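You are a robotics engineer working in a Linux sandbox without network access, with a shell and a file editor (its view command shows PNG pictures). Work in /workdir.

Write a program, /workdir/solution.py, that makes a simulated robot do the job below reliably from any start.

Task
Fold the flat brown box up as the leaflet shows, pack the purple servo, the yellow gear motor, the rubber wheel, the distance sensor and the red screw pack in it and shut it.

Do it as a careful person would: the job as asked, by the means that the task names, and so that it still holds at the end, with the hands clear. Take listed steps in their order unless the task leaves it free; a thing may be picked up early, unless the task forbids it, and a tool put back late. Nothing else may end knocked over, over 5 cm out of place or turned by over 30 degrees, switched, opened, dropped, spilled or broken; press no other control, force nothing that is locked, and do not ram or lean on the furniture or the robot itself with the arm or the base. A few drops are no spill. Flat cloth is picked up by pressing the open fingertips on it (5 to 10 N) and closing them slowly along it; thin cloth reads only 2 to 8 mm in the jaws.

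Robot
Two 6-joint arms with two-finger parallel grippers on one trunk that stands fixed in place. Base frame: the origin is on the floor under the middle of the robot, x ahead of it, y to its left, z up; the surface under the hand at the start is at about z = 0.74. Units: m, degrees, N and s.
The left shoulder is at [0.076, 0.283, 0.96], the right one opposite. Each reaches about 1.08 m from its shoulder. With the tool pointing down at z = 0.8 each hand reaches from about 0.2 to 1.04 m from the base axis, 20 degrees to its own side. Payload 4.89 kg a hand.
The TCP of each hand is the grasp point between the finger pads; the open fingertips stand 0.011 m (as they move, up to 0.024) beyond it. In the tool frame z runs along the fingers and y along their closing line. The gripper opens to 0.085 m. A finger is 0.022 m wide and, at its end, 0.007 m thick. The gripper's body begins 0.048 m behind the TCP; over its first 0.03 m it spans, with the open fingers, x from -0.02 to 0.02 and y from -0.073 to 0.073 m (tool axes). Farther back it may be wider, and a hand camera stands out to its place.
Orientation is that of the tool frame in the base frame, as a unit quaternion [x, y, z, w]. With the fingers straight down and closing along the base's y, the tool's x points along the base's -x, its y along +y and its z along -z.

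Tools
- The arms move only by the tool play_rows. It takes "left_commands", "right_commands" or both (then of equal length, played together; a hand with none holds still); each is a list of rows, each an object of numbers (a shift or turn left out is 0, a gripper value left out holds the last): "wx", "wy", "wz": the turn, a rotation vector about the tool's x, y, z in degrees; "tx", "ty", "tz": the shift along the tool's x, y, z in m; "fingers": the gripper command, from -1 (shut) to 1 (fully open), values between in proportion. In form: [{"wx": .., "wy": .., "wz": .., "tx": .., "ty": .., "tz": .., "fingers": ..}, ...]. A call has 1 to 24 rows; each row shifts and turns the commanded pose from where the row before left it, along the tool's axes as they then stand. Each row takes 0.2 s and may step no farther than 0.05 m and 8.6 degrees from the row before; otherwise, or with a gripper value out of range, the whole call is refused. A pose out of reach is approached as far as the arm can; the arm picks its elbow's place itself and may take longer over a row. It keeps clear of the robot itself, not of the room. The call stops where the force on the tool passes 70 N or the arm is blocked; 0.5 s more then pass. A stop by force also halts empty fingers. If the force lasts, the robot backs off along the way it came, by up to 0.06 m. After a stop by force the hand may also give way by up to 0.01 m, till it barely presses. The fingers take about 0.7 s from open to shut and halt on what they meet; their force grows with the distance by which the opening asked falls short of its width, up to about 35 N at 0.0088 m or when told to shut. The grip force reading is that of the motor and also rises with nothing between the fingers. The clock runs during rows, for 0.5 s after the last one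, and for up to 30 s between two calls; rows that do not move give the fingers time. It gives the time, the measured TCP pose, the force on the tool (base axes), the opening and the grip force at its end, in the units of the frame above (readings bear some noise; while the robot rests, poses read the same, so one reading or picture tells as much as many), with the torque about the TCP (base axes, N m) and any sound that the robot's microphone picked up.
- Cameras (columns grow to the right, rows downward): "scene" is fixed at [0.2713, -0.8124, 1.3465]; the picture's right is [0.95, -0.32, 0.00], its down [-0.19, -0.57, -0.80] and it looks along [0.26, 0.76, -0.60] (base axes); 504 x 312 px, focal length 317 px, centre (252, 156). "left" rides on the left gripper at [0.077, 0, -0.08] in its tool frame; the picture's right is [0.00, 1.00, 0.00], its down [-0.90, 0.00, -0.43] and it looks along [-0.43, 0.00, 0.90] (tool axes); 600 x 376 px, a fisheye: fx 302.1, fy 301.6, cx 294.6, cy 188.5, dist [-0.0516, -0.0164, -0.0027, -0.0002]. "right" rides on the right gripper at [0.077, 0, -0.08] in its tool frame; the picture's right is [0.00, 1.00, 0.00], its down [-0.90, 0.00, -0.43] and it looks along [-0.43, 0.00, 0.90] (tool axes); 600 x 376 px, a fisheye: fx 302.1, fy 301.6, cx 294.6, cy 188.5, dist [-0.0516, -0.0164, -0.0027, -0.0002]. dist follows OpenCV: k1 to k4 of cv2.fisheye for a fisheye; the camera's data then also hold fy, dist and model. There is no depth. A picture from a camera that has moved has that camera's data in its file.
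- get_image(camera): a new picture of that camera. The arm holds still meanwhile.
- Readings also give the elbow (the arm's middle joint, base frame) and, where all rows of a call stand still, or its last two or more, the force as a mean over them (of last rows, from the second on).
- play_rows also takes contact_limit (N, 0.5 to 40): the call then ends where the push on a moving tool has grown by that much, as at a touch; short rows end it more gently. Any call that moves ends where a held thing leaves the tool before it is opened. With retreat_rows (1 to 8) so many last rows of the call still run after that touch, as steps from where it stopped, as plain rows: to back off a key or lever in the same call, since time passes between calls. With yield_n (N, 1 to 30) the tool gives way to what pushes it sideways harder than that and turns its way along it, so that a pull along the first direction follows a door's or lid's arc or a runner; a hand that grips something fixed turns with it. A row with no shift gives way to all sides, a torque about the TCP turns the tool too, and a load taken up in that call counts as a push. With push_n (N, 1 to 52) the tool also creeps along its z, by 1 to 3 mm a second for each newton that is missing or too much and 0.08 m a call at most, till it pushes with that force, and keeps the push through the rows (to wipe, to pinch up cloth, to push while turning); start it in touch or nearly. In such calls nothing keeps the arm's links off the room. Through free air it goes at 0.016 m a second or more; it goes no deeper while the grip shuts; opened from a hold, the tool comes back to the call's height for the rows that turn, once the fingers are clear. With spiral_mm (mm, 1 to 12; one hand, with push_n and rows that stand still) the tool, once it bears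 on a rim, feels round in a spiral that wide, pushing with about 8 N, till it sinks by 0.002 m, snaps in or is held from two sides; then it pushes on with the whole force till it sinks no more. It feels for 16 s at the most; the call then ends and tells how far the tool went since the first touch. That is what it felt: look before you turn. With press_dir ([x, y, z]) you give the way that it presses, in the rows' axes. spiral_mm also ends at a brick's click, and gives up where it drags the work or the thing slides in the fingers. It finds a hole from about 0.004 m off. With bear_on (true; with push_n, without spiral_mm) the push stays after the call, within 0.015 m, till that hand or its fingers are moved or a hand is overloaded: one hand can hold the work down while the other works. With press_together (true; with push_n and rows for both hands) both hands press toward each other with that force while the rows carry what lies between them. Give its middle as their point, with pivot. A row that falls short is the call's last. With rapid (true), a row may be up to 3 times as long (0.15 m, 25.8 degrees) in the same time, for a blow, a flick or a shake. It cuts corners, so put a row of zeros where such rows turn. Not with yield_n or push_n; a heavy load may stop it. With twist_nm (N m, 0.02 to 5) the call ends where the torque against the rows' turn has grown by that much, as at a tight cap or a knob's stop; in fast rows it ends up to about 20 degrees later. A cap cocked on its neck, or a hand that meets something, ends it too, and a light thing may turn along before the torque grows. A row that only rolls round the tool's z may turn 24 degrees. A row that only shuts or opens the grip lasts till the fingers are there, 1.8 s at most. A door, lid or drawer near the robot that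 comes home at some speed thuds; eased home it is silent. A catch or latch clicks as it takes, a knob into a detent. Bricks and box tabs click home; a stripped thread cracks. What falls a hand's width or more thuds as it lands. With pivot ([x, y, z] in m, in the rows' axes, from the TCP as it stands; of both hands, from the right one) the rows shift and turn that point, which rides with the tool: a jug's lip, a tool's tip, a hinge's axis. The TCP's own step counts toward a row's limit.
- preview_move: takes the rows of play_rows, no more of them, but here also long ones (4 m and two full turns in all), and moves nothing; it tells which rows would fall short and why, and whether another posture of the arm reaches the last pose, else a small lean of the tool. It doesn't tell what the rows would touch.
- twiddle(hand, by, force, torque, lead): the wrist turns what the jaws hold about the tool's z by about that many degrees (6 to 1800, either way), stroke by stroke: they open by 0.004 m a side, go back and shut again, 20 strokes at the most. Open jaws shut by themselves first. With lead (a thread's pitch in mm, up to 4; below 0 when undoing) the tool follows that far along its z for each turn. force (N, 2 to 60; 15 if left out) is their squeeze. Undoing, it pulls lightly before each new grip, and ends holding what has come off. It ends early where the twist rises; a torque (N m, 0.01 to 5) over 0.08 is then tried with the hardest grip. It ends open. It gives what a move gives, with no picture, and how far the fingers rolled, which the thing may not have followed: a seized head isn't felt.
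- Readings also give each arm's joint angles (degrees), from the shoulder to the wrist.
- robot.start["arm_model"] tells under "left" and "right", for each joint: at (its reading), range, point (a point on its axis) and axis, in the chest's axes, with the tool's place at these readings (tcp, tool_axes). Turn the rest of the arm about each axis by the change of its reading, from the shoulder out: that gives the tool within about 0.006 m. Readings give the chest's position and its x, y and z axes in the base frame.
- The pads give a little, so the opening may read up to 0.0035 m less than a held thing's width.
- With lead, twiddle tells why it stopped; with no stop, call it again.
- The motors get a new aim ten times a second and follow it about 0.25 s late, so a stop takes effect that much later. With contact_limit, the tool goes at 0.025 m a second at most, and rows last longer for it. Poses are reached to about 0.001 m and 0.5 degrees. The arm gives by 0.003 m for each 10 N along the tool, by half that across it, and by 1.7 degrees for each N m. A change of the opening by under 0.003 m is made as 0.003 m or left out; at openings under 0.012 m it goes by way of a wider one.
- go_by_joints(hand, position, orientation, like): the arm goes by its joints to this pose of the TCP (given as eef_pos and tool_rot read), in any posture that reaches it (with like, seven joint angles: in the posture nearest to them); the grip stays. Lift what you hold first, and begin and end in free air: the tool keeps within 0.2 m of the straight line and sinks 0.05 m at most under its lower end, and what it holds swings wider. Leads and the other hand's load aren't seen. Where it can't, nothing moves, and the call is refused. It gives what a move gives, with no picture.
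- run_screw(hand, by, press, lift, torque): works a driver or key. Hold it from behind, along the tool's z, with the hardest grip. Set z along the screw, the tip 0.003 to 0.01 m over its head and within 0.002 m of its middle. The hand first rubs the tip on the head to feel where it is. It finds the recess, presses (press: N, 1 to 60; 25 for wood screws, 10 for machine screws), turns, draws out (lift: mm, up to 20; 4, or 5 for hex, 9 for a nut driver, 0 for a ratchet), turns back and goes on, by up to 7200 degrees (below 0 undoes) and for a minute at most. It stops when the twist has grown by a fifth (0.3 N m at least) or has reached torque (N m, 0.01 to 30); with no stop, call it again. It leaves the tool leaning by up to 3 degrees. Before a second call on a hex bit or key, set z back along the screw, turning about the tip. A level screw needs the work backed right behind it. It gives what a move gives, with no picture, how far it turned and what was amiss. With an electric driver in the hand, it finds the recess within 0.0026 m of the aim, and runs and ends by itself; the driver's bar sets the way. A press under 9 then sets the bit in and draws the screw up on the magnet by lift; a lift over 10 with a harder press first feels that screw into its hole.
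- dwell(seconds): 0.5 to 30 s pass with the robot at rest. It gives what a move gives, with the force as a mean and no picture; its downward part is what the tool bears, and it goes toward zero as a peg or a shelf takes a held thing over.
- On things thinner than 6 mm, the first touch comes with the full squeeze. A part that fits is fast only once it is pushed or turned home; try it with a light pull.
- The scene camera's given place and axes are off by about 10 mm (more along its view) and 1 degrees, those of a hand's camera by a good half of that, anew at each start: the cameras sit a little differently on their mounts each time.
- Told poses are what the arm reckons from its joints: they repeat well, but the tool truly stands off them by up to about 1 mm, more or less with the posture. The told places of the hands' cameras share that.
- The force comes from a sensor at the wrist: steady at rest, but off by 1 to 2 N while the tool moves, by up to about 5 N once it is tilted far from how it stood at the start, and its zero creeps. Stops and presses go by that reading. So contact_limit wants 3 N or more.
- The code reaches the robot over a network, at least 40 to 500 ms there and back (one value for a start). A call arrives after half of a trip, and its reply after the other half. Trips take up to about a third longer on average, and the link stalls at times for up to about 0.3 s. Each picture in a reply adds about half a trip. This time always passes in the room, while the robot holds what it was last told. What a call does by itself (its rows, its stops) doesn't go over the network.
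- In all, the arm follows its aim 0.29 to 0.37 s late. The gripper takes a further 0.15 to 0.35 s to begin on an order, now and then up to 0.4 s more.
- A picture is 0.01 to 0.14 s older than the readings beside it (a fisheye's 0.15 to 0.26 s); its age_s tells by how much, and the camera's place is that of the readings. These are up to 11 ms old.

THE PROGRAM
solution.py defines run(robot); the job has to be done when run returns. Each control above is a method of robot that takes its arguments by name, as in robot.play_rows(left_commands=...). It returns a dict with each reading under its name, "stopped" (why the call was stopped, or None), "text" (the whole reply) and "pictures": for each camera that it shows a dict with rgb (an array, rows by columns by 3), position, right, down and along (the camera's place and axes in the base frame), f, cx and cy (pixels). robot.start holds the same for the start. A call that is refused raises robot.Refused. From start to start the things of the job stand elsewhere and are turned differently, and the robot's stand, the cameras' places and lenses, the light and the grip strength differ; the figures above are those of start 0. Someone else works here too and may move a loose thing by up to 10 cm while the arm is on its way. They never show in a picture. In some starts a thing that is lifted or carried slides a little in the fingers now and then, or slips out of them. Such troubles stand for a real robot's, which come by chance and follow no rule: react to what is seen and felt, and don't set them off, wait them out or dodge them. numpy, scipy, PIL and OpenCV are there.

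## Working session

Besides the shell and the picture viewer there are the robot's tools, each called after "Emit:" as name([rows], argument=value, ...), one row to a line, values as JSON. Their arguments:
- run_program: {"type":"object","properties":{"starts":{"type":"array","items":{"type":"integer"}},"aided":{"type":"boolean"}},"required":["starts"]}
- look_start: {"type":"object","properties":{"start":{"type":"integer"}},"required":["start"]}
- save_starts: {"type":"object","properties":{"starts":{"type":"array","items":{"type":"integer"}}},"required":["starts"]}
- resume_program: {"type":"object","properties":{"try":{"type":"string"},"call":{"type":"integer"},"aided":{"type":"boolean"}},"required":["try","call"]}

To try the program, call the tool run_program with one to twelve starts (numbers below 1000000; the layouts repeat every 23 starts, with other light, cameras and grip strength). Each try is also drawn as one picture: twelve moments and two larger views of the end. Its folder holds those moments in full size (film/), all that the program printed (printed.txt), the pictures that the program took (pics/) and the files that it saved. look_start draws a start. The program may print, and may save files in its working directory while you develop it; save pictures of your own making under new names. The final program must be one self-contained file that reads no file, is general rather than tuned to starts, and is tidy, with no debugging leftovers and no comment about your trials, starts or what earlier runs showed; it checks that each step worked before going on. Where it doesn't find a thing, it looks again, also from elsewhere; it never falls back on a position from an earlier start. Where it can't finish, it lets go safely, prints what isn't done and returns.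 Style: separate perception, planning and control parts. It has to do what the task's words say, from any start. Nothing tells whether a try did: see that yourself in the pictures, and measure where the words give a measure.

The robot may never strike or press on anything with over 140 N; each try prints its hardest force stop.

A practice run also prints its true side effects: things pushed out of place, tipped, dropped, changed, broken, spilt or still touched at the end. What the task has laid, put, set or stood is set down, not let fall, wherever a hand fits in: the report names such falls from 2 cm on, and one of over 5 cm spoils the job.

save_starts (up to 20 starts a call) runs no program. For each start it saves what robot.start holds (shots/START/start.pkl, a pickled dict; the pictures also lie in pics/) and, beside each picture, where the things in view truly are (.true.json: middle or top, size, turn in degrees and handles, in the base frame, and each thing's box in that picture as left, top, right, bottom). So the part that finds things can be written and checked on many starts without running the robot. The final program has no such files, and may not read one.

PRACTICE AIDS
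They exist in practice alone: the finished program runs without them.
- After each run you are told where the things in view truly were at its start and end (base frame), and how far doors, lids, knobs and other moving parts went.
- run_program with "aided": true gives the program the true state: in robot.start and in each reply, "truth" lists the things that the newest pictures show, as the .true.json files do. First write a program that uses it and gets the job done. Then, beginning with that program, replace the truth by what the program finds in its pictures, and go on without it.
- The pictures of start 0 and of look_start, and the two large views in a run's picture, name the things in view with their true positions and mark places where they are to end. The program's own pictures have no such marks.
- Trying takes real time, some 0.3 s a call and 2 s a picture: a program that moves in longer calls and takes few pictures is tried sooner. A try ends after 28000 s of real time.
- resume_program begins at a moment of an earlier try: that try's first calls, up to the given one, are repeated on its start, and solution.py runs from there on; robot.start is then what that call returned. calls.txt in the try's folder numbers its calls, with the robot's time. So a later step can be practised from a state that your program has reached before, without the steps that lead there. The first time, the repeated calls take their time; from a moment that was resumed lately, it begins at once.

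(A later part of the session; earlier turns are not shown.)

```bash
cd /workdir/dev; cat src/s4*.py src/s5*.py
```

```text
# ----------------------------------------------------- planning: the strokes

HOVER = 130.0       # fingertip height between strokes
CARRY = 100.0       # fingertip height with a part in the jaws; it may slide and hang lower
PRELOAD = 6.5       # how far inside an edge the fingertip aims to lift it
OPENING = 60.0      # the jaws' opening before they take a part
BITE = 5.0          # fingertip height when it takes a part

# A stroke is one way to do something: legs of poses in the box frame, and a cost.
Stroke = namedtuple("Stroke", "cost legs gap")
# A task offers strokes for one hand, to be made with some kind of motion, and aids for the other. The stroke
# touches some panels and sweeps them through some angles. The aid must lie within a few centimetres of it along
# "across". The outcome gives the least and the usual angle that each crease keeps.
Task = namedtuple("Task", "motion strokes aids touched sweep across outcome")

FLOOR_SPOTS = list(itertools.product((-50, -25, 0, 25, 50), (-50, -25, 0, 30, 55)))
LID_SPOTS = list(itertools.product((-50, -25, 0, 25, 50), (-170, -200, -230, -260)))

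# The outer pad's edge (b, z), the opening and the lean, as the jaws roll the inner wall over into its slots.
STRADDLE = [(150, 36, 85, 55), (125, 30, 85, 55), (105, 38, 85, 55), (88.5, 40, 85, 55), (88.5, 40, 58, 50),
            (88.5, 40, 53, 37), (88.5, 40, 48, 24), (88.5, 36, 44, 14), (88.5, 28, 44, 5), (88.5, 11, 44, 0),
            (88.5, 11, 26, 0), (88.5, 11, 13, 0)]
# The creases that the locked front wall holds square.
LOCKED = [name for name in PANELS if name.endswith(("side", "front ear")) or name in family("front wall")]


def variants(legs, face, side, offsets, swings=(0, 20, -20), gap=0.0):
    """The same stroke elsewhere along the crease, with the hand turned about or swung in its leading face."""
    corner = NAIL if face is X else PAD
    strokes = []
    for (rank, offset), swing, flip in itertools.product(enumerate(offsets), swings, (0, 180)):
        twist = turn(face, swing) @ turn(Z, flip)
        moved = [[Pose(p + offset * side - corner * abs(sin(swing)) * R[:, 2], R @ twist) for p, R in leg]
                 for leg in legs]
        strokes.append(Stroke(0.3 * rank + abs(swing) / 20 + flip / 900, moved, gap))
    return strokes


def holds(spots):
    """Ways to pin the card to the table with the shut fingers."""
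    stances = [(0.5, attitude(camera)) for camera in range(0, 360, 90)]
    stances += [(abs(lean - 22) / 20 + flip / 600, attitude(toward + flip, lean, toward))
                for lean in (15, 25, 35) for toward in range(0, 360, 45) for flip in (0, 180)]
    return [Stroke(cost + math.hypot(a, 0) / 500, [[Pose(np.array([a, b, 14.0]), R)]], 0.0)
            for a, b in spots for cost, R in stances]


def edge_lift(name, reach, rise, clear):
    """Legs that set the fingertip down beside a panel's free edge and lift that edge, pressed against it."""
    panel = PANELS[name]
    root, out, R = np.array([*panel.hinge, 0.0]), heading(panel.out), attitude(panel.out)
    entry = [Pose(root + (reach + PAD + 7 + clear) * out + 7 * Z, R), Pose(root + (reach + PAD + 7) * out + 2.5 * Z, R)]
    arc = []
    for t in np.linspace(0, rise, 6):
        radius = reach - np.interp(t, (25, 50), (PRELOAD, PRELOAD / 2))
        height = radius * sin(t) - 2.5 * (t > 0)
        arc.append(Pose(root + (PAD + radius * cos(t) + CARD / 2 * sin(t)) * out + height * Z, R))
    return entry, arc


def crease_task(name, box, reach, lever, over, outcome, offsets=(0, 25, -25), clear=0.0):
    """Lifts a panel and folds it past its place, as the card springs back; only a low edge has to be pried up."""
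    panel = PANELS[name]
    root, out, R = np.array([*panel.hinge, 0.0]), heading(panel.out), attitude(panel.out)
    entry, arc = edge_lift(name, reach, 50, clear)

    def on_face(t):
        return root + (PAD + lever * cos(t) + CARD / 2 * sin(t)) * out + (lever * sin(t) + CARD / 2 * (1 - cos(t))) * Z

    heights = np.linspace(arc[-1].p[2], on_face(90)[2], 6)[1:-1]
    fold = [root + (PAD + (reach - CARD) * cos(t) + CARD / 2 * sin(t)) * out + z * Z
            for t, z in zip((58, 66, 74, 82), heights)]
    fold += [on_face(t) for t in np.linspace(90, over, 8)]
    back = [on_face(t) + 2 * Z for t in np.linspace(over, 90, 5)]
    back.append(on_face(90) + (10 + max(reach * cos(outcome[0]), clear)) * out + 5 * Z)
    fold, back = ([Pose(p, R) for p in path] for path in (fold, back))
    low, side = box.angles[name] < 18, heading(panel.out + 90)
    legs = [entry, arc, fold, back] if low else [entry[:1], arc[1:], fold, back]
    return Task("pry" if low else "push", variants(legs, X, side, offsets),
                holds(LID_SPOTS if panel.parent == "lid" else FLOOR_SPOTS), family(name),
                [{name: t} for t in (90, (90 + over) / 2, over)], side, {name: outcome})


def ear_task(name, box, over, outcome):
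    """Sweeps an ear round its crease; the fingertip pushes low, so as not to bend the side wall back."""
    sa, sb = np.sign(PANELS[name].hinge)
    root = np.array([sa * (86.5 + 18 * cos(box.angles[PANELS[name].parent])), sb * 83.3, 19.0])
    away = azimuth((-0.6 * sa, 0.8 * sb))
    paths = [[root + np.interp(t, (-60, 30), (58, 42)) * np.array([-sa * sin(t - 21.6), sb * cos(t - 21.6), 0])
              for t in turns] for turns in (np.linspace(box.angles[name] - 25, over, 18),
                                            np.linspace(over, outcome[1] - 3, 8))]
    strokes, corner = [], box.blocks([name, PANELS[name].parent])
    for (lean, aside), camera in itertools.product(((18, 0), (18, 30), (18, -30), (8, 0), (18, 60), (18, -60)),
                                                   range(0, 360, 45)):
        R = attitude(away + camera, lean, away + aside)
        sweep, back = ([Pose(p + 6 * R[:, 2], R) for p in path] for path in paths)
        cost = (18 - lean * cos(aside)) / 10 * (1 + abs(sin(camera))) + abs(sin(camera)) / 2
        room = (distance_to(corner, hand_body(*box.frame.pose(sweep[0]), 0)) - HAND_SPHERES[:, 3]).min()
        strokes.append(Stroke(cost if room > 4 else np.inf, [sweep[:1], sweep[1:], back[1:]], 0.0))
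    return Task("push", strokes, holds(FLOOR_SPOTS), [name], [{name: 90}, {name: over}], None, {name: outcome})


def curl_task(box):
    """Lifts the far end of the front panels a little and pushes it back, so that they buckle at the wall's top.

    A finger that leans over the edge does so even where the wall has risen already. Where the edge alone has
    risen, the wall's top is kinked and gives way at once; the edge then swings round it on a lower arc.
    """
    lean = 25 if box.angles["front wall"] > 20 else 0
    kinked = not lean and box.points("inner wall", rim("inner wall"))[:, 2].max() > TABLE + 13

    def path(*points):
        R = attitude(90, lean, 270)
        return [Pose(np.array([0, b + PAD * cos(lean), z + PAD * sin(lean)]), R) for b, z in points]

    if kinked:
        legs = [path((204, 6)), path((192, 6), (188, 18), (182, 29), (174, 39), (162, 46), (150, 50), (140, 52))]
    else:
        legs = [*edge_lift("front wall", 109.5, 30, 0), path((178, 47), (162, 51), (150, 54), (140, 54))]
    legs[-1] += path((129, 50), (109, 44), (93, 41))
    return Task("push" if kinked else "pry", variants([*legs, path((159, 40), (184, 60))], X, X, (0, 12, -12)),
                holds(FLOOR_SPOTS), family("front wall"), [{"front wall": 30, "wall top": 130}], X,
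                {"front wall": (-5, 7), "wall top": (45, 69)})


def lock_task():
    """Takes the front wall and the inner wall between the jaws and closes them on each other."""
    poses = []
    for b, z, gap, lean in STRADDLE:
        R = attitude(180, lean, 90)
        poses.append(Pose(np.array([0, b, z]) + gap / 2 * np.array([0, -cos(lean), sin(lean)])
                          + shortening(gap) * R[:, 2], R))
    return Task("lock", variants([poses[:1], poses[1:]], Y, X, (0,), (0, 15, -15), STRADDLE[0][2]), holds(FLOOR_SPOTS),
                family("front wall") + [name for name in PANELS if "front ear" in name],
                [{"front wall": 90, "wall top": t} for t in (60, 90, 135)], X,
                {**dict.fromkeys(LOCKED, (0, 90)), "front wall": (80, 90)})


def behind_lid(wall, lid, radius, lean):
    """The back of the fingers against the outside of the lid, or of the back wall where the radius is negative."""
    slope = wall + lid
    normal = np.array([0, sin(slope), cos(slope)])
    crease = np.array([0, -86.5 - 53.2 * cos(wall), CARD / 2 + 53.2 * sin(wall)])
    touch = crease + radius * np.array([0, -cos(slope), sin(slope)]) - CARD / 2 * normal
    front, up = np.array([0, cos(lean), sin(lean)]), np.array([0, -sin(lean), cos(lean)])
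    corner = max((NAIL * front, KNUCKLE * front + 6.5 * up, -NAIL * front), key=lambda v: v @ normal)
    return Pose(touch - corner, attitude(180, lean, 270))


def over_crease(lean, height):
    """The back of the fingers rolling over the top edge of the upright back wall."""
    front, up = np.array([0, cos(lean), sin(lean)]), np.array([0, -sin(lean), cos(lean)])
    return Pose(np.array([0, -89.9, 54.7]) - KNUCKLE * front - height * up, attitude(180, lean, 270))


def from_behind(points, lean):
    return [Pose(np.array([0, b, z], float), attitude(180, lean, 270)) for b, z in points]


def lid_task():
    """Raises the lid by its flap, so that it stays ajar for a finger."""
    arc = [(-144.7 - 181 * cos(t), 181 * sin(t) - 3) for t in np.linspace(6.5, 70, 9)]
    legs = [from_behind(points, 42) for points in ([(-365, 17)], arc, arc[-2:-5:-1] + [(-350, 110)])]
    return Task("push", variants(legs, Y, X, (0, 25, -25)), holds(FLOOR_SPOTS), family("back wall"),
                [{"back wall": 25, "lid": 60}], None, {"lid": (9, 16)})


def back_wall_task():
    """Scoops the lid up, slides down to its root and pushes the back wall upright."""
    scoop = from_behind([(-292, 25)] + [(-139.7 - 154 * cos(t), 154 * sin(t)) for t in np.linspace(12, 45, 5)], 50)
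    slide = [behind_lid(*state, 50) for state in ((8, 50, 145), (8, 63, 140), (8, 63, 60), (10, 62, 20))]
    push = [behind_lid(wall, lid, 8, 45) for wall, lid in ((15, 58), (28, 52), (42, 46), (58, 42), (74, 39), (90, 37))]
    legs = [from_behind([(-350, 25)], 50), scoop + slide + push, push[-2:1:-1] + from_behind([(-235, 45)], 45)]
    return Task("push", variants(legs, Y, X, (0, 25, -25)), holds(FLOOR_SPOTS), family("back wall"),
                [{"back wall": 90, "lid": 40}], None, {"back wall": (28, 40), "lid": (15, 33)})


def shut_task():
    """One hand brings the back wall and the lid over; the other stops the box, then tucks the flap in."""
    wall = [behind_lid(angle, 0, -13, lean) for angle, lean in ((28, 50), (45, 42), (60, 35), (75, 25), (88, 10))]
    roll = [over_crease(*state) for state in ((0, 20), (-10, 20), (-20, 20), (-30, 20), (-34, 10), (-36, 0))]
    lid = [behind_lid(80, 75, radius, lean) for radius, lean in ((25, -25), (45, -5), (65, 10))]
    lower = [[behind_lid(90, angle, 59, 10)] for angle in (72, 84, 93)]
    legs = [from_behind([(-235, 30)], 50), from_behind([(-160, 16)], 50) + wall + roll + lid, *lower]

    def in_front(points, lean):
        return [Pose(np.array([0, b, z], float), attitude(90, lean, 90)) for b, z in points]

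    aids = [in_front([(120, 45)], 45), in_front([(97, 36)], 45),
            in_front([(140, 40), (150, 84)], 45) + in_front([(135, 84)], 8),
            in_front([(102.5, 81.5), (97.5, 73.5), (91, 66.5), (82, 62)], 8), in_front([(80, 64)], 30),
            in_front([(110, 75), (150, 100)], 30)]
    return Task("push", variants(legs, Y, X, (0, 20, -20)), variants(aids, X, X, (0, 20, -20)), list(PANELS), [], X,
                {"back wall": (84, 90), "lid": (86, 90)})


def drags(wall, angle, shift):
    """Ways to pinch a standing wall and take the box along by a shift (a, b, turn)."""
    panel = PANELS[wall]
    out = heading(panel.out)
    overhang = 28 * cos(angle) / sin(angle) - CARD * (wall == "front wall")
    pinch = Pose(np.array([*panel.hinge, 28.0]) + overhang * out, attitude(panel.out + 90, 90 - angle, panel.out))
    strokes = variants([[pinch]], Y, heading(panel.out + 90), (0,), gap=40.0)
    steps = [(s * np.array([*shift[:2], 0]), turn(Z, s * shift[2])) for s in np.linspace(0, 1, 7)[1:]]
    return [Stroke(cost, [[entry], [Pose(by + R @ entry.p, R @ entry.R) for by, R in steps]], gap)
            for cost, ((entry,),), gap in strokes]


def overviews():
    """Sets of high poses from which the hand cameras see the table; the later ones are for a second look."""
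    def high(x, y, camera):
        return Pose(np.array([x, y, TABLE + 330.0]), attitude(camera))

    return [[{"left": high(420, 200, 180), "right": high(420, -400, 180)},
             {"left": high(560, 120, 170), "right": high(560, -260, 190)}],
            [{"left": high(700, 250, 150), "right": high(720, -250, 180)},
             {"left": high(450, 300, 90), "right": high(620, -450, 230)}],
            [{"left": high(480, 100, 0), "right": high(480, -450, 290)}]]


def grasps(name):
    """Ways to take a part across its width, in the part's own frame."""
    part = PARTS[name]
    return [stroke for angle in range(0, 180, part.period) for stroke in
            variants([[Pose(np.array([part.grip, 0, BITE - shortening(part.width)]), attitude(angle))]], Y, X, (0,),
                     (0, 15, -15, 30, -30, 40, -40), OPENING)]


def slides(name, shift):
    """Ways to set the shut fingers' edge on a part and draw it along the table, in the part's own frame."""
    top, strokes = np.array([PARTS[name].grip, 0, PARTS[name].size[2]]), []
    for lean, toward, flip in itertools.product((10, 30, 45), range(0, 360, 30), (0, 180)):
        p, R = top - PAD * (cos(lean) * heading(toward) - sin(lean) * Z), attitude(toward + flip, lean, toward)
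        strokes.append(Stroke(lean / 20, [[Pose(p, R)], [Pose(p + shift, R)]], 0.0))
    return strokes


def presses():
    """Ways to press the front of the lid down level with the walls."""
    return [stroke for camera in (90, 180) for stroke in
            variants([[Pose(np.array([0, 50, 56.0]), attitude(camera))]], X, X, (0,))]


# ------------------------------------------- planning: choices and free ways

COMFORT = 25.0      # clearance beyond which more is of no use
PARK = {"left": Pose(np.array([400.0, 480.0, TABLE + 330]), attitude(180)),
        "right": Pose(np.array([400.0, -560.0, TABLE + 330]), attitude(180))}
EASY = 2.5          # the cost of a task that is not worth improving on
# Shifts of the box (a, b, turn) that are tried where it is cramped.
SHIFTS = list(itertools.product((-50, -25, 0, 25, 50, 80), (-40, 0, 40, 80, 120, 160), (-30, -20, -10, 0, 10, 20)))


def strain(room):
    return np.where(room < 0, np.inf, 8 * np.maximum(1 - room / COMFORT, 0) ** 2)


def stacked(poses):
    return Pose(np.array([pose.p for pose in poses]), np.array([pose.R for pose in poses]))


def samples(stroke):
    """A few poses that stand for a stroke, with two on the way down to it and one above its end."""
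    poses = [pose for leg in stroke.legs for pose in leg]
    kept = sorted({*np.linspace(0, len(poses) - 1, min(len(poses), 9)).round().astype(int),
                   *np.cumsum([len(leg) for leg in stroke.legs]) - 1})
    return stacked([raised(poses[0], HOVER), raised(poses[0], HOVER / 2), *(poses[k] for k in kept),
                    raised(poses[-1], HOVER)])


class Planner:
    """Chooses the strokes that leave the arms most room, and finds the ways between them."""

    def __init__(self, arms, scene):
        self.arms = arms
        self.scene = scene

    def room(self, hand, poses, gap, walls, touching):
        """The arm's spheres and their least clearance at each pose; touching fingers are left out."""
        centres, room = self.arms[hand].body(*poses, gap)
        near = centres[..., -len(HAND_SPHERES):, :]
        table = np.where(FINGERS, 1e3, centres[..., 2] - TABLE - RADIUS).min(-1)
        card = (distance_to(walls, near) - HAND_SPHERES[:, 3] + 1e3 * touching * FINGERS[-len(HAND_SPHERES):]).min(-1)
        leaflet = (distance_to(self.scene.obstacles, centres) - RADIUS).min(-1) - 6
        return centres, np.minimum.reduce([room, 3 * table, 3 * card, leaflet])

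    def rate(self, hand, strokes, frame, walls, touching=False, taking=None):
        """The cost of each stroke for a hand, and the arm's spheres along it."""
        p, R = stacked([samples(stroke) for stroke in strokes])
        poses = Pose(frame.point(p), frame.R @ R)
        centres, room = self.room(hand, poses, strokes[0].gap, walls, touching)
        room[self.arms[hand].overruns(*poses)] = -1
        near = centres[..., -len(HAND_SPHERES):, :]
        parts = (distance_to(self.scene.part_blocks([taking]), near) - HAND_SPHERES[:, 3]).min((-1, -2))
        crowding = 10 * np.maximum(1 - parts / 8, 0) ** 2
        return np.array([stroke.cost for stroke in strokes]) + strain(room.min(-1)) + crowding, centres

    def rate_alone(self, hand, *arguments):
        """The cost of each stroke for a hand while the other is parked."""
        costs, bodies = self.rate(hand, *arguments)
        parked = self.arms[other(hand)].body(*stacked([PARK[other(hand)]]), MAX_GAP)[0]
        return costs + strain(room_between(np.concatenate(bodies), parked).reshape(len(costs), -1).min(1))

    def single(self, strokes, *arguments):
        """The cost of the best of some strokes that need one hand only, the hand and the stroke."""
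        costs = np.array([self.rate_alone(hand, strokes, *arguments) for hand in HANDS])
        hand, k = np.unravel_index(costs.argmin(), costs.shape)
        return costs[hand, k], HANDS[hand], strokes[k]

    def judders(self, hand, strokes, frame):
        """Which strokes slide the fingertip on the table away from a nearby shoulder, where it digs in."""
        start = frame.point([stroke.legs[0][-1].p for stroke in strokes])
        slide = frame.point([stroke.legs[1][0].p for stroke in strokes]) - start
        centre, _, out, _ = self.arms[hand].wrist_axes(start, -Z)
        near = length((centre - self.arms[hand].base)[:, :2]) < 385
        return (start[:, 2] < TABLE + 6) & near & (dot(unit(slide), out) > cos(70))

    @staticmethod
    def distrust(hand, strokes, failed):
        """What each stroke costs more because the hand has failed before, most of all in the same attitude."""
        attitudes = np.array([stroke.legs[0][0].R for stroke in strokes])
        return sum(4 + 2 * np.isclose(attitudes, R, atol=0.1).all((1, 2)) for tried, R in failed if tried == hand)

    def pair(self, task, box, failed=()):
        """The cost of the best way to do a task, the working hand, its stroke and the other hand's aid."""
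        swept = [block for angles in task.sweep for block in box.folded(angles).blocks(task.touched)]
        untouched = [name for name in PANELS if name not in task.touched]
        spots = np.array([aid.legs[0][0].p for aid in task.aids])
        best = (np.inf, None, None, None)
        for hand in HANDS:
            costs, bodies = self.rate(hand, task.strokes, box.frame, box.blocks(untouched), touching=True)
            costs += self.distrust(hand, task.strokes, failed) + 10 * self.judders(hand, task.strokes, box.frame)
            if costs.min() >= best[0]:
                continue
            aid_costs, aid_bodies = self.rate(other(hand), task.aids, box.frame, box.blocks(), not task.sweep)
            aid_costs += strain(3 * (distance_to(swept, aid_bodies[:, 2]) - RADIUS).min(-1))
            for k in np.argsort(costs)[:16]:
                total = costs[k] + aid_costs
                if task.across is not None:
                    offset = np.abs((spots - task.strokes[k].legs[0][0].p) @ task.across)
                    total += np.where(offset > 40, np.inf, offset / 60)
                hopeful = np.argsort(total)[:np.sum(total < best[0])]
                for some in np.array_split(hopeful, len(hopeful) // 100 + 1):
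                    if some.size and total[some[0]] < best[0]:
                        total[some] += strain(self.apart(bodies[k], aid_bodies[some]))
                        j = some[np.argmin(total[some])]
                        if total[j] < best[0]:
                            best = (total[j], hand, task.strokes[k], task.aids[j])
        return best

    @staticmethod
    def apart(worker, aids):
        """The clearance between a stroke and each aid: while the aid goes down, and while the stroke runs."""
        waiting = room_between(worker[:1], np.concatenate(aids)).reshape(len(aids), -1)
        working = room_between(worker, np.concatenate(aids[:, 2:-1])).min(0).reshape(len(aids), -1)
        return np.minimum(waiting.min(1), working.min(1))

    def nearness(self, box):
        """How near the box comes to the parts outside it and to the leaflet, up to what is safe."""
        outline = np.concatenate([box.points(name, rim(name)) for name in PANELS])
        loose = self.scene.part_blocks(list(filter(self.scene.is_packed, PARTS)))
        return np.minimum([distance_to(blocks, outline).min() for blocks in (loose, self.scene.obstacles)], (30, 20))

    def shifts(self):
        """Safe shifts of the box to places round its present and its first one, with their costs, cheapest first."""
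        box, home = self.scene.box, self.scene.home
        ends = [start.moved(*shift) for start in [box.frame] + [home] * int(home.apart(box.frame, 100) > 30)
                for shift in SHIFTS]
        feet = [(a, b, 0) for a in (-70, 70) for b in (80, -80)] + [(a, -270, 0) for a in (-50, 50)]
        shifts = [(*box.frame.local(end.origin)[:2], wrap(end.angle - box.frame.angle))
                  for end in ends if self.scene.on_table(end.point(feet))]
        least = self.nearness(box) - 1
        for size, shift in sorted((2 + math.hypot(*shift[:2]) / 50 + abs(shift[2]) / 10, shift) for shift in shifts):
            stages = (Box(box.frame.moved(*(s * np.array(shift))), box.angles) for s in (1, 0.75, 0.5, 0.25))
            if all((self.nearness(stage) >= least).all() for stage in stages):
                yield size, shift

    def relocation(self, cost, cost_at):
        """The hand, stroke and shift that drag the box to where a step costs less, if that is worth it."""
        box, best = self.scene.box, None
        walls = [name for name in ("front wall", "far side", "near side") if box.angles[name] > 65]
        for size, shift in self.shifts() if walls and cost > EASY + 2 else []:
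            if size + EASY >= cost:
                break
            there = size + max(cost_at(Box(box.frame.moved(*shift), box.angles)), EASY)
            if there < cost:
                strokes = [stroke for wall in walls for stroke in drags(wall, box.angles[wall], shift)]
                dragging, hand, stroke = self.single(strokes, box.frame, box.blocks(family("lid")))
                if there + dragging < cost:
                    cost, best = there + dragging, (hand, stroke, shift)
        return best

    def close_views(self):
        """For each hand, low poses round the blank that turn its camera different ways."""
        views = []
        for hand, camera in itertools.product(HANDS, (90, 180, 270)):
            strokes = [Stroke(abs(b - middle) / 50 + abs(a) / 30 + abs(turned) / 15,
                              [[Pose(np.array([a, b, 170.0]), attitude(camera + turned))]], 0.0)
                       for middle in [-80 - 90 * sin(camera)] for a in (-40, 0, 40, 80)
                       for b in range(-250, 101, 50) for turned in (0, 30, -30)]
            costs = self.rate_alone(hand, strokes, self.scene.box.frame, [])
            if costs.min() < np.inf:
                views.append({hand: self.scene.box.frame.pose(strokes[np.argmin(costs)].legs[0][0])})
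        return views

    def transfer(self, name, frame, box):
        """The cost of the best way to pack a part, the hand, its grasp, and the part's place in the box frame."""
        strokes, (a, b, angle) = grasps(name), PARTS[name].slot
        walls, best = box.blocks(), (np.inf, None, None, None)
        for hand in HANDS:
            taking = self.rate_alone(hand, strokes, frame, walls, False, name)
            for flip in range(0, 360, min(PARTS[name].period, 180)):
                fitting = [abs((turn(Z, flip) @ stroke.legs[0][0].R[:, 1]) @ Y) > 0.99 for stroke in strokes]
                narrow = [stroke._replace(gap=PARTS[name].width + 8) for stroke in strokes]
                placing = self.rate_alone(hand, narrow, box.frame.moved(a, b, angle + flip, CARD), walls, True, name)
                total = np.where(fitting, taking + placing, np.inf)
                if total.min() < best[0]:
                    best = (total.min(), hand, strokes[np.argmin(total)], (a, b, angle + flip, CARD))
        return best

    def retrieval(self, name):
        """The hand and the stroke that slide a part away from all other things, to where it can be taken."""
        frame, box, cost, best = self.scene.parts[name], self.scene.box, np.inf, None
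        things = box.blocks() + self.scene.part_blocks([name]) + self.scene.obstacles
        body = slab(*(np.linspace(-size / 2, size / 2, 9) for size in PARTS[name].size[:2]), [10])
        for distance, angle in itertools.product((25, 50, 90), range(0, 360, 30)):
            shift = distance * heading(angle)
            there = frame.moved(*shift)
            room = distance_to(things, frame.point(body + np.linspace(0 * shift, shift, 6)[:, None])).min(1)
            if np.all((np.diff(room) > 0) | (room[1:] > 6)) and self.scene.on_table([there.origin]):
                total, hand, stroke = self.single(slides(name, shift), frame, box.blocks(), False, name)
                if total < cost:
                    total += self.transfer(name, there, box)[0] + 50 / room[-1]
                if total < cost:
                    cost, best = total, (hand, stroke)
        return best

    def route(self, hand, start, end, gap, load, partner):
        """The lowest roomy way over to a pose, and its least clearance; a load reaches so far from the fingertips."""
        walls = self.scene.box.blocks() if self.scene.box else []
        ways = []
        for height in (0, 190, 260, 340):
            first, last = raised(start, TABLE + height), raised(end, TABLE + height)
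            across = self.arms[hand].between(first, last)
            upright = [Pose(p, low.R) for low, high in ((start, first), (end, last))
                       for p in np.linspace(low.p, high.p, 5)]
            poses = stacked(upright + across)
            centres, room = self.room(hand, poses, gap, walls, False)
            room = np.minimum.reduce([room, room_between(centres, partner)[:, 0], distance_to(walls, poses.p) - load])
            ways.append((round(room.min() - min(room[0] - 3, 0)), [first, *across, end]))
            if ways[-1][0] >= COMFORT / 2:
                break
        return max(ways, key=lambda way: way[0])

    def arrange(self, poses, gaps, loads, targets):
        """Moves, hand by hand, to the targets; a hand that is in the other's way goes aside first."""
        orders = []
        for count, first in itertools.product(range(3), HANDS):
            aside = [(hand, PARK[hand]) for hand in (other(first), first)[:count]]
            now, moves, least = dict(poses), [], np.inf
            for hand, target in aside + [(hand, targets[hand]) for hand in (first, other(first)) if hand in targets]:
                partner = self.arms[other(hand)].body(*stacked([now[other(hand)]]), gaps[other(hand)])[0]
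                room, way = self.route(hand, now[hand], target, gaps[hand], loads[hand], partner)
                now[hand], least = target, min(least, room)
                moves.append((hand, way))
            if least >= COMFORT / 2:
                return moves
            orders.append((least, moves))
        least, moves = max(orders, key=lambda order: order[0])
        if least < 0:
            raise Trouble("the arms find no free way")
        return moves
```

```bash
cd /workdir/dev; cat src/s6*.py; echo ------; cat m_stress.py
```

```text
# ------------------------------------------------------------------- control

GIVE = 0.42         # how far a fingertip lags behind its aim, for each newton against it


def tip_pose(reading, hand):
    R = Rotation.from_quat(reading[hand + "_tool_rot"]).as_matrix()
    return Pose(np.array(reading[hand + "_eef_pos"]) * 1000 + TIP * R[:, 2], R)


def rows_between(start, end, step):
    a, b = (pose.p - TIP * pose.R[:, 2] for pose in (start, end))
    twist = Rotation.from_matrix(start.R.T @ end.R).as_rotvec()
    count = math.ceil(max(length(b - a) / step, math.degrees(length(twist)) / 8.0) - 0.02)
    rows, R = [], start.R
    for _ in range(count):
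        values = [*(R.T @ (b - a) / count / 1000), *np.degrees(twist / count)]
        rows.append({key: float(v) for key, v in zip(("tx", "ty", "tz", "wx", "wy", "wz"), values)})
        R = R @ cv2.Rodrigues(twist / count)[0]
    return rows


def jaw_command(gap):
    return float(np.clip(2 * gap / MAX_GAP - 1, -1, 1))


class Hands:
    """Moves the hands by rows. It keeps each hand's aim, and its trail since it was last in free air."""

    def __init__(self, robot):
        self.robot = robot
        self.reading = robot.start
        self.aim = {hand: self.pose(hand) for hand in HANDS}
        self.trail = {hand: [] for hand in HANDS}

    def pose(self, hand):
        return tip_pose(self.reading, hand)

    def force(self, hand):
        return np.array(self.reading[hand + "_force"])

    def gap(self, hand):
        return max(self.reading[hand + "_finger_gap"] * 1000, 0.0)

    def holds(self, hand):
        return self.gap(hand) > 8 and self.reading[hand + "_grasp_force"] > 8

    def reckon_aim(self, hand):
        """Takes the aim from where the hand is and what it pushes against."""
        self.aim[hand] = Pose(self.pose(hand).p - GIVE * self.force(hand), self.pose(hand).R)

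    def play(self, hand, rows, **options):
        """Tells whether all rows ran."""
        for first in range(0, len(rows), 24):
            try:
                self.reading = self.robot.play_rows(**{hand + "_commands": rows[first:first + 24]}, **options)
            except self.robot.Refused as refusal:
                raise Trouble(f"the {hand} arm refused a move: {refusal}") from None
            if self.reading["stopped"]:
                return False
        return True

    def follow(self, hand, poses, step, limit=None, gap=None):
        """Passes through the poses, by at most a step in each row; tells whether it got to the last."""
        rows = [row for a, b in itertools.pairwise([self.aim[hand], *poses]) for row in rows_between(a, b, step)]
        if gap is not None and abs(gap - self.gap(hand)) > 2:
            rows += [{} for _ in range(3 - len(rows))]
            for row, opening in zip(rows, np.linspace(self.gap(hand), gap, len(rows) + 1)[1:]):
                row["fingers"] = jaw_command(opening)
        done = not rows or self.play(hand, rows + [{}], **({"contact_limit": limit} if limit else {}))
        self.aim[hand] = poses[-1] if done and poses else self.pose(hand)
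        return done

    def travel(self, hand, poses, step=40.0):
        """Moves through free air."""
        done = self.follow(hand, poses, step)
        self.aim[hand], self.trail[hand] = self.pose(hand), []
        if not done or length(self.aim[hand].p - poses[-1].p) > 8:
            raise Trouble(f"the {hand} hand did not arrive")

    def trace(self, hand, poses, step=8.0, limit=35):
        """Moves in touch with the work."""
        self.trail[hand] += [self.aim[hand], *poses]
        if not self.follow(hand, poses, step, limit) or length(self.pose(hand).p - poses[-1].p) > 20:
            raise Trouble(f"the {hand} hand is blocked")

    def squeeze_along(self, hand, pose, gap):
        """Moves while the jaws close. Card that gives way between them ends a call, so it goes on after that."""
        self.trail[hand] += [self.aim[hand], pose]
        for _ in range(4):
            self.follow(hand, [pose], 6.0, 40, gap)
            if length(self.pose(hand).p - pose.p) < 6:
                return
            self.reckon_aim(hand)
        raise Trouble(f"the {hand} hand is blocked")

    def descend(self, hand, pose):
        """Comes down to a pose, feeling its way over the last part."""
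        above = raised(pose, max(pose.p[2] + 12, TABLE + 62))
        self.trail[hand] += [self.aim[hand], above]
        if not self.follow(hand, [above], 30.0):
            raise Trouble(f"the {hand} hand is blocked")
        self.trace(hand, [pose], limit=8)

    def shift(self, hand, by, step, limit=None):
        return self.follow(hand, [Pose(self.aim[hand].p + by, self.aim[hand].R)], step, limit)

    def rise(self, hand, height=HOVER):
        """Lifts the hand off its work."""
        if self.force(hand)[2] > 12:
            self.shift(hand, 25 * Z, 12.0)
            self.aim[hand] = self.pose(hand)
        self.travel(hand, [raised(self.aim[hand], TABLE + height)], 25.0)

    def back_out(self, hand):
        """Goes back along the trail, from its first pose that is near the hand."""
        if self.trail[hand]:
            apart = length(stacked(self.trail[hand]).p - self.pose(hand).p)
            here = np.argmax(apart < apart.min() + 5)
            self.reckon_aim(hand)
            self.follow(hand, self.trail[hand][:here][::-1], 12.0, 40)
            self.aim[hand] = self.pose(hand)
        self.rise(hand)

    def set_gap(self, hand, gap):
        """Opens or shuts the jaws; tells the opening that they come to."""
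        self.play(hand, [{"fingers": jaw_command(gap)}])
        return self.gap(hand)

    def press(self, hand, force, by=0 * Z, step=3.0, wait=2):
        """Presses straight down, shifts sideways under that push, and keeps it up."""
        p, R = self.pose(hand)
        rows = rows_between(Pose(p, R), Pose(p + by * (X + Y), R), step) + [{}] * wait
        self.play(hand, rows, push_n=force, press_dir=(R.T @ -Z).tolist(), bear_on=True)
        self.aim[hand] = self.pose(hand)

    def bear_down(self, hand, force):
        """Holds the card down while the other hand works."""
        before = self.force(hand)
        self.press(hand, force, wait=10)
        # The arm bends sideways as it presses; unrelieved, that would drag the card along.
        self.press(hand, force, GIVE * (self.force(hand) - before))
        if self.force(hand)[2] < 0.6 * force:
            raise Trouble(f"the {hand} hand finds nothing to hold down")

    def skim(self, hand, bearing=3.5):
        """Feels for the table and bears on it lightly."""
        before = self.force(hand)[2]
        self.shift(hand, (TABLE - 1.5 - self.aim[hand].p[2]) * Z, 0.5)
        excess = self.force(hand)[2] - before - bearing
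        if abs(excess) > 1.2:
            self.shift(hand, 0.35 * excess * Z, 0.5)

    def lever(self, hand, arc, free):
        """Carries an edge along an arc, pressed against it; tells from the force in free air whether it slipped off."""
        inward = unit((arc[-1].p - arc[0].p) * (X + Y))
        preload = (free - self.force(hand)) @ inward
        missing = np.clip(PRELOAD - GIVE * preload, -3, 4)
        self.trace(hand, [Pose(p + missing * inward, R) for p, R in [self.aim[hand], *arc[1:]]], 20.0, None)
        return preload > 4 and (free - self.force(hand)) @ inward < 2.5


------
import random
SEED = [0]
_variants = variants
def variants(legs, face, side, offsets, swings=(0, 20, -20), gap=0.0):
    out = _variants(legs, face, side, offsets, swings, gap)
    if gap == OPENING: return out
    r = random.Random(SEED[0] + len(out) + int(abs(legs[0][0].p).sum() / 20))
    return [s._replace(cost=r.uniform(0, 2)) for s in out]
def main(job, R):
    SEED[0] = int(R.start['pictures']['scene']['rgb'].astype(np.int64).sum() % 100003); rng = random.Random(SEED[0]); done = set(); count = [0]
    push, persist = Job.push, Job.persist
    def new_persist(self, step): count[0] += 1; return persist(self, step)
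    def new_push(self, hand, legs):
        if count[0] not in done:
            done.add(count[0])
            if rng.random() < 0.45:
                way = legs[1]; k = rng.randint(1, len(way) - 1); R.note(f'#{R.n} cut {R.label} {k}/{len(way)}', False)
                self.hands.trace(hand, way[:k], 10.0, None); self.hands.trace(hand, way[:k][::-1] + [legs[0][-1]], 10.0, None); R.cut = True
                return
        push(self, hand, legs)
    Job.push, Job.persist = new_push, new_persist
    note = R.note
    def quiet(text, loud=True):
        if 'BAD' in text and getattr(R, 'cut', False): loud = False
        if text.startswith('#') and '=' in text: R.cut = False
        note(text, loud and '@' not in text)
    R.note = quiet
    job.run()
def run(robot): traced(robot, main)
```

```bash
cd /workdir/dev; cat src/s7*.py
```

```text
# ------------------------------------------------------------------- the job

TRIES = 4
HOLD_FORCE = 45
SLIDE_FORCE = 10
LOCKED_WALL = 12.0  # most that the front wall measures across once its tabs are home


class Job:
    """The steps of the job, each tried again until it is seen to have worked."""

    def __init__(self, robot):
        chest = np.array(robot.start["chest position"]) * 1000
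        arms = {hand: Arm(robot.start["arm_model"][hand], chest, side) for hand, side in zip(HANDS, (1, -1))}
        self.scene = Scene()
        self.hands = Hands(robot)
        self.eyes = Eyes(robot, arms, self.hands, self.scene)
        self.planner = Planner(arms, self.scene)

    # Moves that all steps share

    def go(self, targets, step=40.0):
        poses = {hand: self.hands.aim[hand] for hand in HANDS}
        gaps = {hand: self.hands.gap(hand) for hand in HANDS}
        loads = {hand: 28 * self.hands.holds(hand) for hand in HANDS}
        for hand, way in self.planner.arrange(poses, gaps, loads, targets):
            self.hands.travel(hand, way, step)

    def legs(self, stroke):
        return [[self.scene.box.frame.pose(pose) for pose in leg] for leg in stroke.legs]

    def ready(self, strokes):
        """Brings each hand over its stroke, the others aside; tells whether the box is still where it was."""
        self.go({**PARK, **{hand: raised(self.legs(stroke)[0][0], TABLE + HOVER) for hand, stroke in strokes.items()}})
        for hand, stroke in strokes.items():
            if abs(self.hands.gap(hand) - stroke.gap) > 2:
                self.hands.set_gap(hand, stroke.gap)
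        return self.eyes.watch_box() < 12

    def let_go(self):
        """Frees both hands from whatever they are doing, the working one before the one that holds."""
        for hand in sorted(HANDS, key=lambda hand: self.hands.force(hand)[2]):
            if self.hands.trail[hand] and 3 < self.hands.gap(hand) < 70:
                self.hands.set_gap(hand, self.hands.gap(hand) + 15)
            self.hands.back_out(hand)

    def persist(self, step):
        """Runs a step until it reports success, looking afresh after any trouble."""
        reason = "it did not hold"
        for attempt in range(TRIES):
            try:
                if step(attempt):
                    return
            except Trouble as trouble:
                reason = str(trouble)
                self.let_go()
                self.look_round()
        raise Trouble(reason)

    # Finding things

    def look_from(self, poses):
        """Takes pictures from those of the poses that a hand can get to."""
        views = []
        for targets in poses:
            try:
                self.go({**PARK, **targets})
            except Trouble:
                continue
            views += self.eyes.views(targets)
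        return views

    def overview(self):
        views = self.eyes.views(["scene"])
        for poses in overviews():
            views += self.look_from(poses)
            if self.eyes.find_all(views):
                break
        if self.scene.box is None:
            raise Trouble("the flat box is not to be seen")
        return views

    def survey(self):
        """Finds the things and calibrates the cameras on the blank, which must keep its place meanwhile."""
        for hand in HANDS:
            self.hands.travel(hand, [raised(self.hands.aim[hand], TABLE + 330)])
            self.hands.set_gap(hand, 0)
        for _ in range(TRIES):
            views = self.overview() + self.look_from(self.planner.close_views())
            self.go(PARK)
            last = self.eyes.views(CAMERAS)
            if self.eyes.find_box(last) < 15:
                self.eyes.take_stock(views + last, self.scene.box)
                self.scene.mark_table()
                return
        raise Trouble("the box does not stay in place")

    def look_round(self):
        """Looks for the box and the parts anew, from high up and then from elsewhere."""
        views = self.eyes.views(["scene"])
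        for poses in overviews():
            views += self.look_from(poses)
            self.eyes.find_box(views)
            if self.eyes.find_parts(views) == set(PARTS):
                break

    # Folding

    def plan(self, task, failed):
        """Brings the hands to a task, after dragging the box elsewhere if it is cramped where it is."""
        for _ in range(TRIES):
            cost, hand, stroke, aid = self.planner.pair(task, self.scene.box, failed)
            drag = self.planner.relocation(cost, lambda box: self.planner.pair(task, box, failed)[0])
            if drag:
                self.drag(*drag)
            elif hand is None:
                raise Trouble("the arms have no room for it")
            elif self.ready({hand: stroke, other(hand): aid}):
                return hand, stroke, aid
        raise Trouble("the box does not stay in place")

    def drag(self, hand, stroke, shift):
        if self.ready({hand: stroke}):
            (entry,), way = self.legs(stroke)
            self.hands.descend(hand, entry)
            if self.hands.set_gap(hand, 0) < 1:
                raise Trouble("the wall is not in the jaws")
            self.hands.trace(hand, way, limit=15)
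            self.scene.move_box(Box(self.scene.box.frame.moved(*shift), self.scene.box.angles))
            self.hands.set_gap(hand, stroke.gap)
            self.hands.rise(hand)
            self.eyes.watch_box()

    def fold(self, make_task):
        """One hand holds the card down while the other works. Retries fold farther, then in other ways."""
        failed = []

        def step(attempt):
            task = make_task(self.scene.box, 5 * attempt)
            hand, stroke, aid = self.plan(task, failed)
            failed.append((hand, stroke.legs[0][0].R))
            self.hands.descend(other(hand), self.legs(aid)[0][0])
            self.hands.bear_down(other(hand), HOLD_FORCE)
            self.eyes.expect({name: usual for name, (_, usual) in task.outcome.items()})
            self.hands.descend(hand, self.legs(stroke)[0][0])
            {"pry": self.pry, "push": self.push, "lock": self.lock}[task.motion](hand, self.legs(stroke))
            self.hands.rise(hand)
            self.hands.rise(other(hand))
            if not attempt:
                failed.clear()
            return self.check(task, 3 * attempt)

        self.persist(step)

    def check(self, task, slack):
        self.eyes.watch_box()
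        return all(self.scene.box.angles[name] >= least - slack for name, (least, _) in task.outcome.items())

    def push(self, hand, legs):
        for leg in legs[1:]:
            self.hands.trace(hand, leg, 10.0, None)

    def pry(self, hand, legs):
        """An edge that slips off the fingertip stays a little raised, so the next pass gets under it."""
        entry, arc = legs[:2]
        for _ in range(TRIES):
            self.hands.trace(hand, entry, limit=8)
            free = self.hands.force(hand)
            self.hands.skim(hand)
            if not self.hands.shift(hand, (arc[0].p - self.hands.aim[hand].p) * (X + Y), 2.0, 40):
                raise Trouble("the fingertip digs into the table")
            if not self.hands.lever(hand, arc, free):
                return self.push(hand, legs[1:])
            self.hands.travel(hand, [raised(entry[-1], arc[-1].p[2])], 20.0)
        raise Trouble("the edge slips off the fingertip")

    def lock(self, hand, legs):
        for pose, (_, _, gap, _) in zip(legs[1], STRADDLE[1:]):
            self.hands.squeeze_along(hand, pose, gap)
        if self.hands.set_gap(hand, 0) > LOCKED_WALL:
            # The tabs drag on the floor; pulling outward adds to the force of the inner jaw.
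            self.hands.shift(hand, 12 * self.scene.box.frame.R @ Y, 2.0, 30)
            self.hands.follow(hand, legs[1][-1:], 3.0, 30)
        across = self.hands.gap(hand)
        self.hands.set_gap(hand, 30)
        if not 6 < across < LOCKED_WALL:
            raise Trouble("the inner wall did not go home")

    def fold_sides(self):
        def task(name, box, more=0):
            return crease_task(name, box, 53.5, 42, 172 + more, (76, 82), (0, 25, -25, 55, -55))

        def cost(name):
            return self.planner.pair(task(name, self.scene.box), self.scene.box)[0]

        for name in sorted(("far side", "near side"), key=cost):
            self.fold(functools.partial(task, name))

    def fold_ears(self, end, over, outcome):
        for name in (f"far {end} ear", f"near {end} ear"):
            self.fold(lambda box, more: ear_task(name, box, over + more, outcome))

    def turn_ears_in(self):
        self.fold_ears("front", 145, (55, 75))
        self.fold_ears("back", 110, (30, 52))

    def fold_front(self):
        self.fold(lambda box, _: curl_task(box))
        self.fold(lambda box, more: crease_task("front wall", box, 55, 41, 92 + more, (35, 48), clear=42))
        self.fold(lambda *_: lock_task())
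        self.scene.box = self.scene.box.folded(dict.fromkeys(LOCKED, 90.0))

    def fold_back(self):
        """The back ears must stand square, or they block the back wall; the side walls can bear that only now."""
        self.fold_ears("back", 172, (82, 88))
        offsets = (0, 16, -16, 32, -32)
        for name in ("far wing", "near wing"):
            self.fold(lambda box, more: crease_task(name, box, 43.5, 33, 176 + more, (84, 91), offsets))
        self.fold(lambda box, more: crease_task("flap", box, 45.3, 34, 102 + more, (40, 51)))
        self.fold(lambda *_: lid_task())
        self.fold(lambda *_: back_wall_task())

    # Packing

    def slide(self, name, hand, stroke):
        frame = self.scene.parts[name]
        start, end = (frame.pose(leg[0]) for leg in stroke.legs)
        self.go({**PARK, hand: raised(start, TABLE + HOVER)})
        self.hands.set_gap(hand, 0)
        if self.eyes.watch_part(name, hand, frame) and frame.apart(self.scene.parts[name], 15) < 20:
            self.hands.descend(hand, raised(self.scene.parts[name].pose(stroke.legs[0][0]), TABLE + 55))
            self.hands.press(hand, SLIDE_FORCE, wait=20)
            self.hands.press(hand, SLIDE_FORCE, end.p - start.p, 5.0)
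            self.hands.rise(hand)
            self.eyes.watch_part(name, hand, frame)

    def make_room(self, name):
        """Slides a part that no hand can take into the open, or else drags the box away from it."""
        frame = self.scene.parts[name]
        if slide := self.planner.retrieval(name):
            self.slide(name, *slide)
        elif not self.scene.is_packed(name) and (
                drag := self.planner.relocation(np.inf, lambda box: self.planner.transfer(name, frame, box)[0])):
            self.drag(*drag)
        else:
            raise Trouble(f"no hand has room to take the {name}")

    def pick(self, name):
        """Takes a part; tells the hand, the grasp and where in the box the part is to go."""
        for _ in range(TRIES):
            if name not in self.scene.parts:
                raise Trouble(f"the {name} is not to be seen")
            frame = self.scene.parts[name]
            _, hand, grasp, slot = self.planner.transfer(name, frame, self.scene.box)
            if hand is None:
                self.make_room(name)
                continue
            self.go({**PARK, hand: raised(frame.pose(grasp.legs[0][0]), TABLE + HOVER)})
            self.hands.set_gap(hand, grasp.gap)
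            if self.eyes.watch_part(name, hand, frame) and frame.apart(self.scene.parts[name], 15) < 9:
                self.hands.descend(hand, self.scene.parts[name].pose(grasp.legs[0][0]))
                self.hands.set_gap(hand, 0)
                if not self.hands.holds(hand):
                    raise Trouble(f"the {name} is not in the jaws")
                del self.scene.parts[name]
                return hand, grasp, slot
        raise Trouble(f"the {name} does not stay in place")

    def lower(self, hand, target):
        """Brings a part down till it bears, and lets go of it unless that is too high for the lid."""
        self.hands.travel(hand, [raised(target, TABLE + CARRY)])
        if self.hands.follow(hand, [raised(target, target.p[2] + 5)], 4.0, 6):
            self.hands.shift(hand, -6.5 * Z, 1.2, 5)
        if self.hands.pose(hand).p[2] > target.p[2] + 28:
            self.hands.rise(hand, CARRY)
            raise Trouble("something is in the way")
        self.hands.set_gap(hand, self.hands.gap(hand) + 9)
        self.hands.rise(hand)

    def carry(self, hand, target):
        self.go({hand: raised(target, TABLE + CARRY)}, 25.0)
        if not self.hands.holds(hand):
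            raise Trouble("the part slipped out of the jaws")

    def place(self, name, hand, grasp, slot):
        """Sets a part into the box; if that cannot be done, it goes back to where it was taken."""
        def target():
            return self.scene.box.frame.moved(*slot).pose(grasp.legs[0][0])

        source = self.hands.aim[hand]
        try:
            self.hands.rise(hand, CARRY)
            for _ in range(TRIES):
                self.carry(hand, target())
                if self.eyes.watch_box() < 12:
                    break
            self.lower(hand, target())
        except Trouble:
            if self.hands.holds(hand):
                self.carry(hand, source)
                self.lower(hand, source)
            raise
        if not self.eyes.watch_part(name, hand, self.scene.box.frame):
            self.look_round()

    def pack(self, name):
        """A part that slips and falls into the box is taken up and set down again, if the jaws find room."""
        def step(_):
            self.place(name, *self.pick(name))
            return self.scene.is_packed(name)

        try:
            self.persist(step)
        except Trouble:
            if not self.scene.is_packed(name):
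                raise

    # Shutting

    def shut(self):
        task, failed = shut_task(), []

        def step(_):
            hand, stroke, aid = self.plan(task, failed)
            failed.append((hand, stroke.legs[0][0].R))
            for mover, legs in ((other(hand), self.legs(aid)), (hand, self.legs(stroke))):
                self.hands.descend(mover, legs[0][0])
                self.hands.trace(mover, legs[1], limit=25)
            self.hands.trace(other(hand), self.legs(aid)[2])
            self.scene.box = self.scene.box.folded({"back wall": 90.0, "lid": 59.0})
            self.eyes.watch_box()
            self.eyes.expect({"back wall": 90, "lid": 90})
            self.hands.trace(hand, self.legs(stroke)[1][-1:])
            for tuck, lower in zip(self.legs(aid)[3:], self.legs(stroke)[2:]):
                self.hands.trace(other(hand), tuck, 5.0, 25)
                self.hands.trace(hand, lower, 3.0, 25)
            self.hands.shift(hand, 15 * Z, 4.0)
            for mover in HANDS:
                self.hands.rise(mover, 2 * HOVER)
            self.scene.box = self.scene.box.folded({"flap": 90.0})
            return self.check(task, 0)

        self.persist(step)
        self.seat_lid()

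    def seat_lid(self):
        """Only friction holds the lid, which may have come up a little at its front."""
        cost, hand, stroke = self.planner.single(presses(), self.scene.box.frame, [])
        if cost < np.inf and self.ready({hand: stroke}):
            self.hands.follow(hand, [raised(self.legs(stroke)[0][0], TABLE + 75)], 20.0)
            self.hands.follow(hand, self.legs(stroke)[0], 3.0, 8)
            self.hands.rise(hand)

    def run(self):
        steps = [("find the things", self.survey), ("fold the sides", self.fold_sides),
                 ("turn the ears in", self.turn_ears_in), ("lock the front wall", self.fold_front),
                 ("fold the wings, the flap and the back wall", self.fold_back),
                 *((f"pack the {name}", functools.partial(self.pack, name)) for name in PARTS),
                 ("shut the lid", self.shut)]
        for done, (_, step) in enumerate(steps):
            try:
                step()
            except Trouble as trouble:
                print(f"Not done, as {trouble}: " + "; ".join(label for label, _ in steps[done:]))
                break
        else:
            print("The box is folded, packed and shut.")
        try:
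            self.let_go()
            self.go(PARK)
        except Trouble as trouble:
            print(f"The hands are not parked, as {trouble}.")


def run(robot):
    Job(robot).run()
```

```bash
cd /workdir/dev; grep -E '^ plan|^#' ../runs/081_start364/log.txt | cut -c1-200 | tail -70; ls ../runs/081_start364 ../runs/081_start364/film
```

```text
#334 634s nbe=90/88 e0.9,-0.9,-0.1
#340 box moved 1 e1.0,-0.4,-0.1
 plan fw r at 144,-270,9 z-0.0,0.3,-0.9 aid 25,-230 z-0.0,-0.4,-0.9
#351 cut fw 11/12
#359 box moved 3 e1.1,0.2,0.0
#359 684s BAD fw=79/81 e1.1,0.2,0.0
#364 box moved 0 e1.1,0.2,0.0
 plan fw r at 144,-270,9 z-0.0,0.3,-0.9 aid 25,-230 z-0.0,-0.4,-0.9
#379 box moved 4 e0.4,0.7,0.4
#379 722s fw=89/91 e0.4,0.7,0.4
#385 box moved 1 e1.6,-0.4,-0.2
#394 box moved 2 e0.6,-0.2,-0.0
#394 drag left 50,80,0
#400 box moved 1 e0.7,-0.5,-0.2
 plan nw l at -144,-206,9 z-0.0,-0.3,-0.9 aid 25,-230 z-0.3,0.3,-0.9
#418 box moved 0 e0.8,-0.6,-0.3
#418 821s nw=85/87 e0.8,-0.6,-0.3
#423 box moved 2 e0.5,0.3,-0.0
 plan f r at -0,-366,9 z-0.3,0.0,-0.9 aid 0,-230 z0.3,-0.3,-0.9
#434 cut f 11/12
#442 box moved 3 e0.3,1.4,0.4
#442 866s f=47/49 e0.3,1.4,0.4
#448 box moved 3 e1.7,0.2,-0.4
 plan l r at 0,-365,17 z0.0,0.7,-0.7 aid 0,-25 z0.3,-0.3,-0.9
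#463 box moved 1 e2.3,-0.0,-0.7
#463 910s l=16/19 e2.3,-0.0,-0.7
#468 box moved 3 e0.6,-0.5,-0.2
 plan l r at -25,-353,27 z-0.3,0.7,-0.6 aid 0,0 z-0.0,-0.6,-0.8
#484 box moved 2 e0.9,0.1,-0.4
#484 952s bw=32/-0 l=30/29 e0.9,0.1,-0.4
#489 see purple servo -0.8,-0.8,-1.0
#497 box moved 1 e1.0,0.3,0.0
#503 see purple servo -4.1,-1.5,-0.5
#503 991s servo l off -1,2 z3 yaw -1 tilt 0
#508 see yellow gear motor -1.2,-1.3,-1.0
#517 box moved 3 e1.6,0.1,0.0
#523 see yellow gear motor -1.9,-1.6,-1.0
#523 1037s motor r off 0,0 z3 yaw -0 tilt 0
#527 see rubber wheel -1.3,0.7,0.0
#535 box moved 4 e0.3,0.8,0.4
#541 see rubber wheel -1.5,0.0,0.0
#541 1075s wheel l off -1,0 z3 yaw -119 tilt 0
#544 see distance sensor -0.9,-1.2,-1.0
#552 box moved 2 e0.8,0.9,0.1
#558 see distance sensor -2.2,-0.4,0.0
#558 1104s sensor l off 2,4 z3 yaw 2 tilt 0
#561 see red screw pack 1.1,0.2,0.0
#569 box moved 2 e0.6,-0.4,-0.0
#574 see red screw pack 1.8,0.8,-0.5
#574 1132s pack l off 2,-1 z3 yaw -179 tilt 0
#581 box moved 4 e0.7,0.4,0.1
 plan l r at -0,-238,32 z-0.3,0.7,-0.6 aid -20,122 z0.3,-0.7,-0.7
#588 TROUBLE the right hand is blocked
#601 box moved 24 e1.3,0.5,0.1
#606 box moved 2 e0.6,1.1,0.4
 plan l r at -0,-238,32 z-0.3,0.7,-0.6 aid -20,122 z0.3,-0.7,-0.7
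#613 TROUBLE the right hand is blocked
#626 box moved 30 e1.7,1.0,-0.1
#631 box moved 2 e0.4,1.2,0.2
 plan l r at 20,-235,30 z0.0,0.8,-0.6 aid -20,122 z0.3,-0.7,-0.7
#638 TROUBLE the right hand is blocked
#651 box moved 17 e0.5,0.8,-0.0
#657 box moved 1 e-0.3,0.1,-0.0
#666 box moved 1 e0.3,0.2,0.2
#666 drag left 25,0,0
#672 box moved 1 e1.2,0.3,0.1
 plan l r at 20,-238,32 z0.3,0.7,-0.6 aid 0,122 z-0.3,-0.7,-0.7
#679 TROUBLE the right hand is blocked
#692 box moved 13 e0.0,0.8,-0.2
#692 TROUBLE the right hand is blocked
../runs/081_start364:
calls.txt
film
film.png
log.txt
pics
printed.txt
rec.pkl
solution.py
states.pkl

../runs/081_start364/film:
00_0s.png
01_103s.png
02_204s.png
03_426s.png
04_555s.png
05_693s.png
06_821s.png
07_910s.png
08_1024s.png
09_1221s.png
10_1398s.png
11_1503s.png
```

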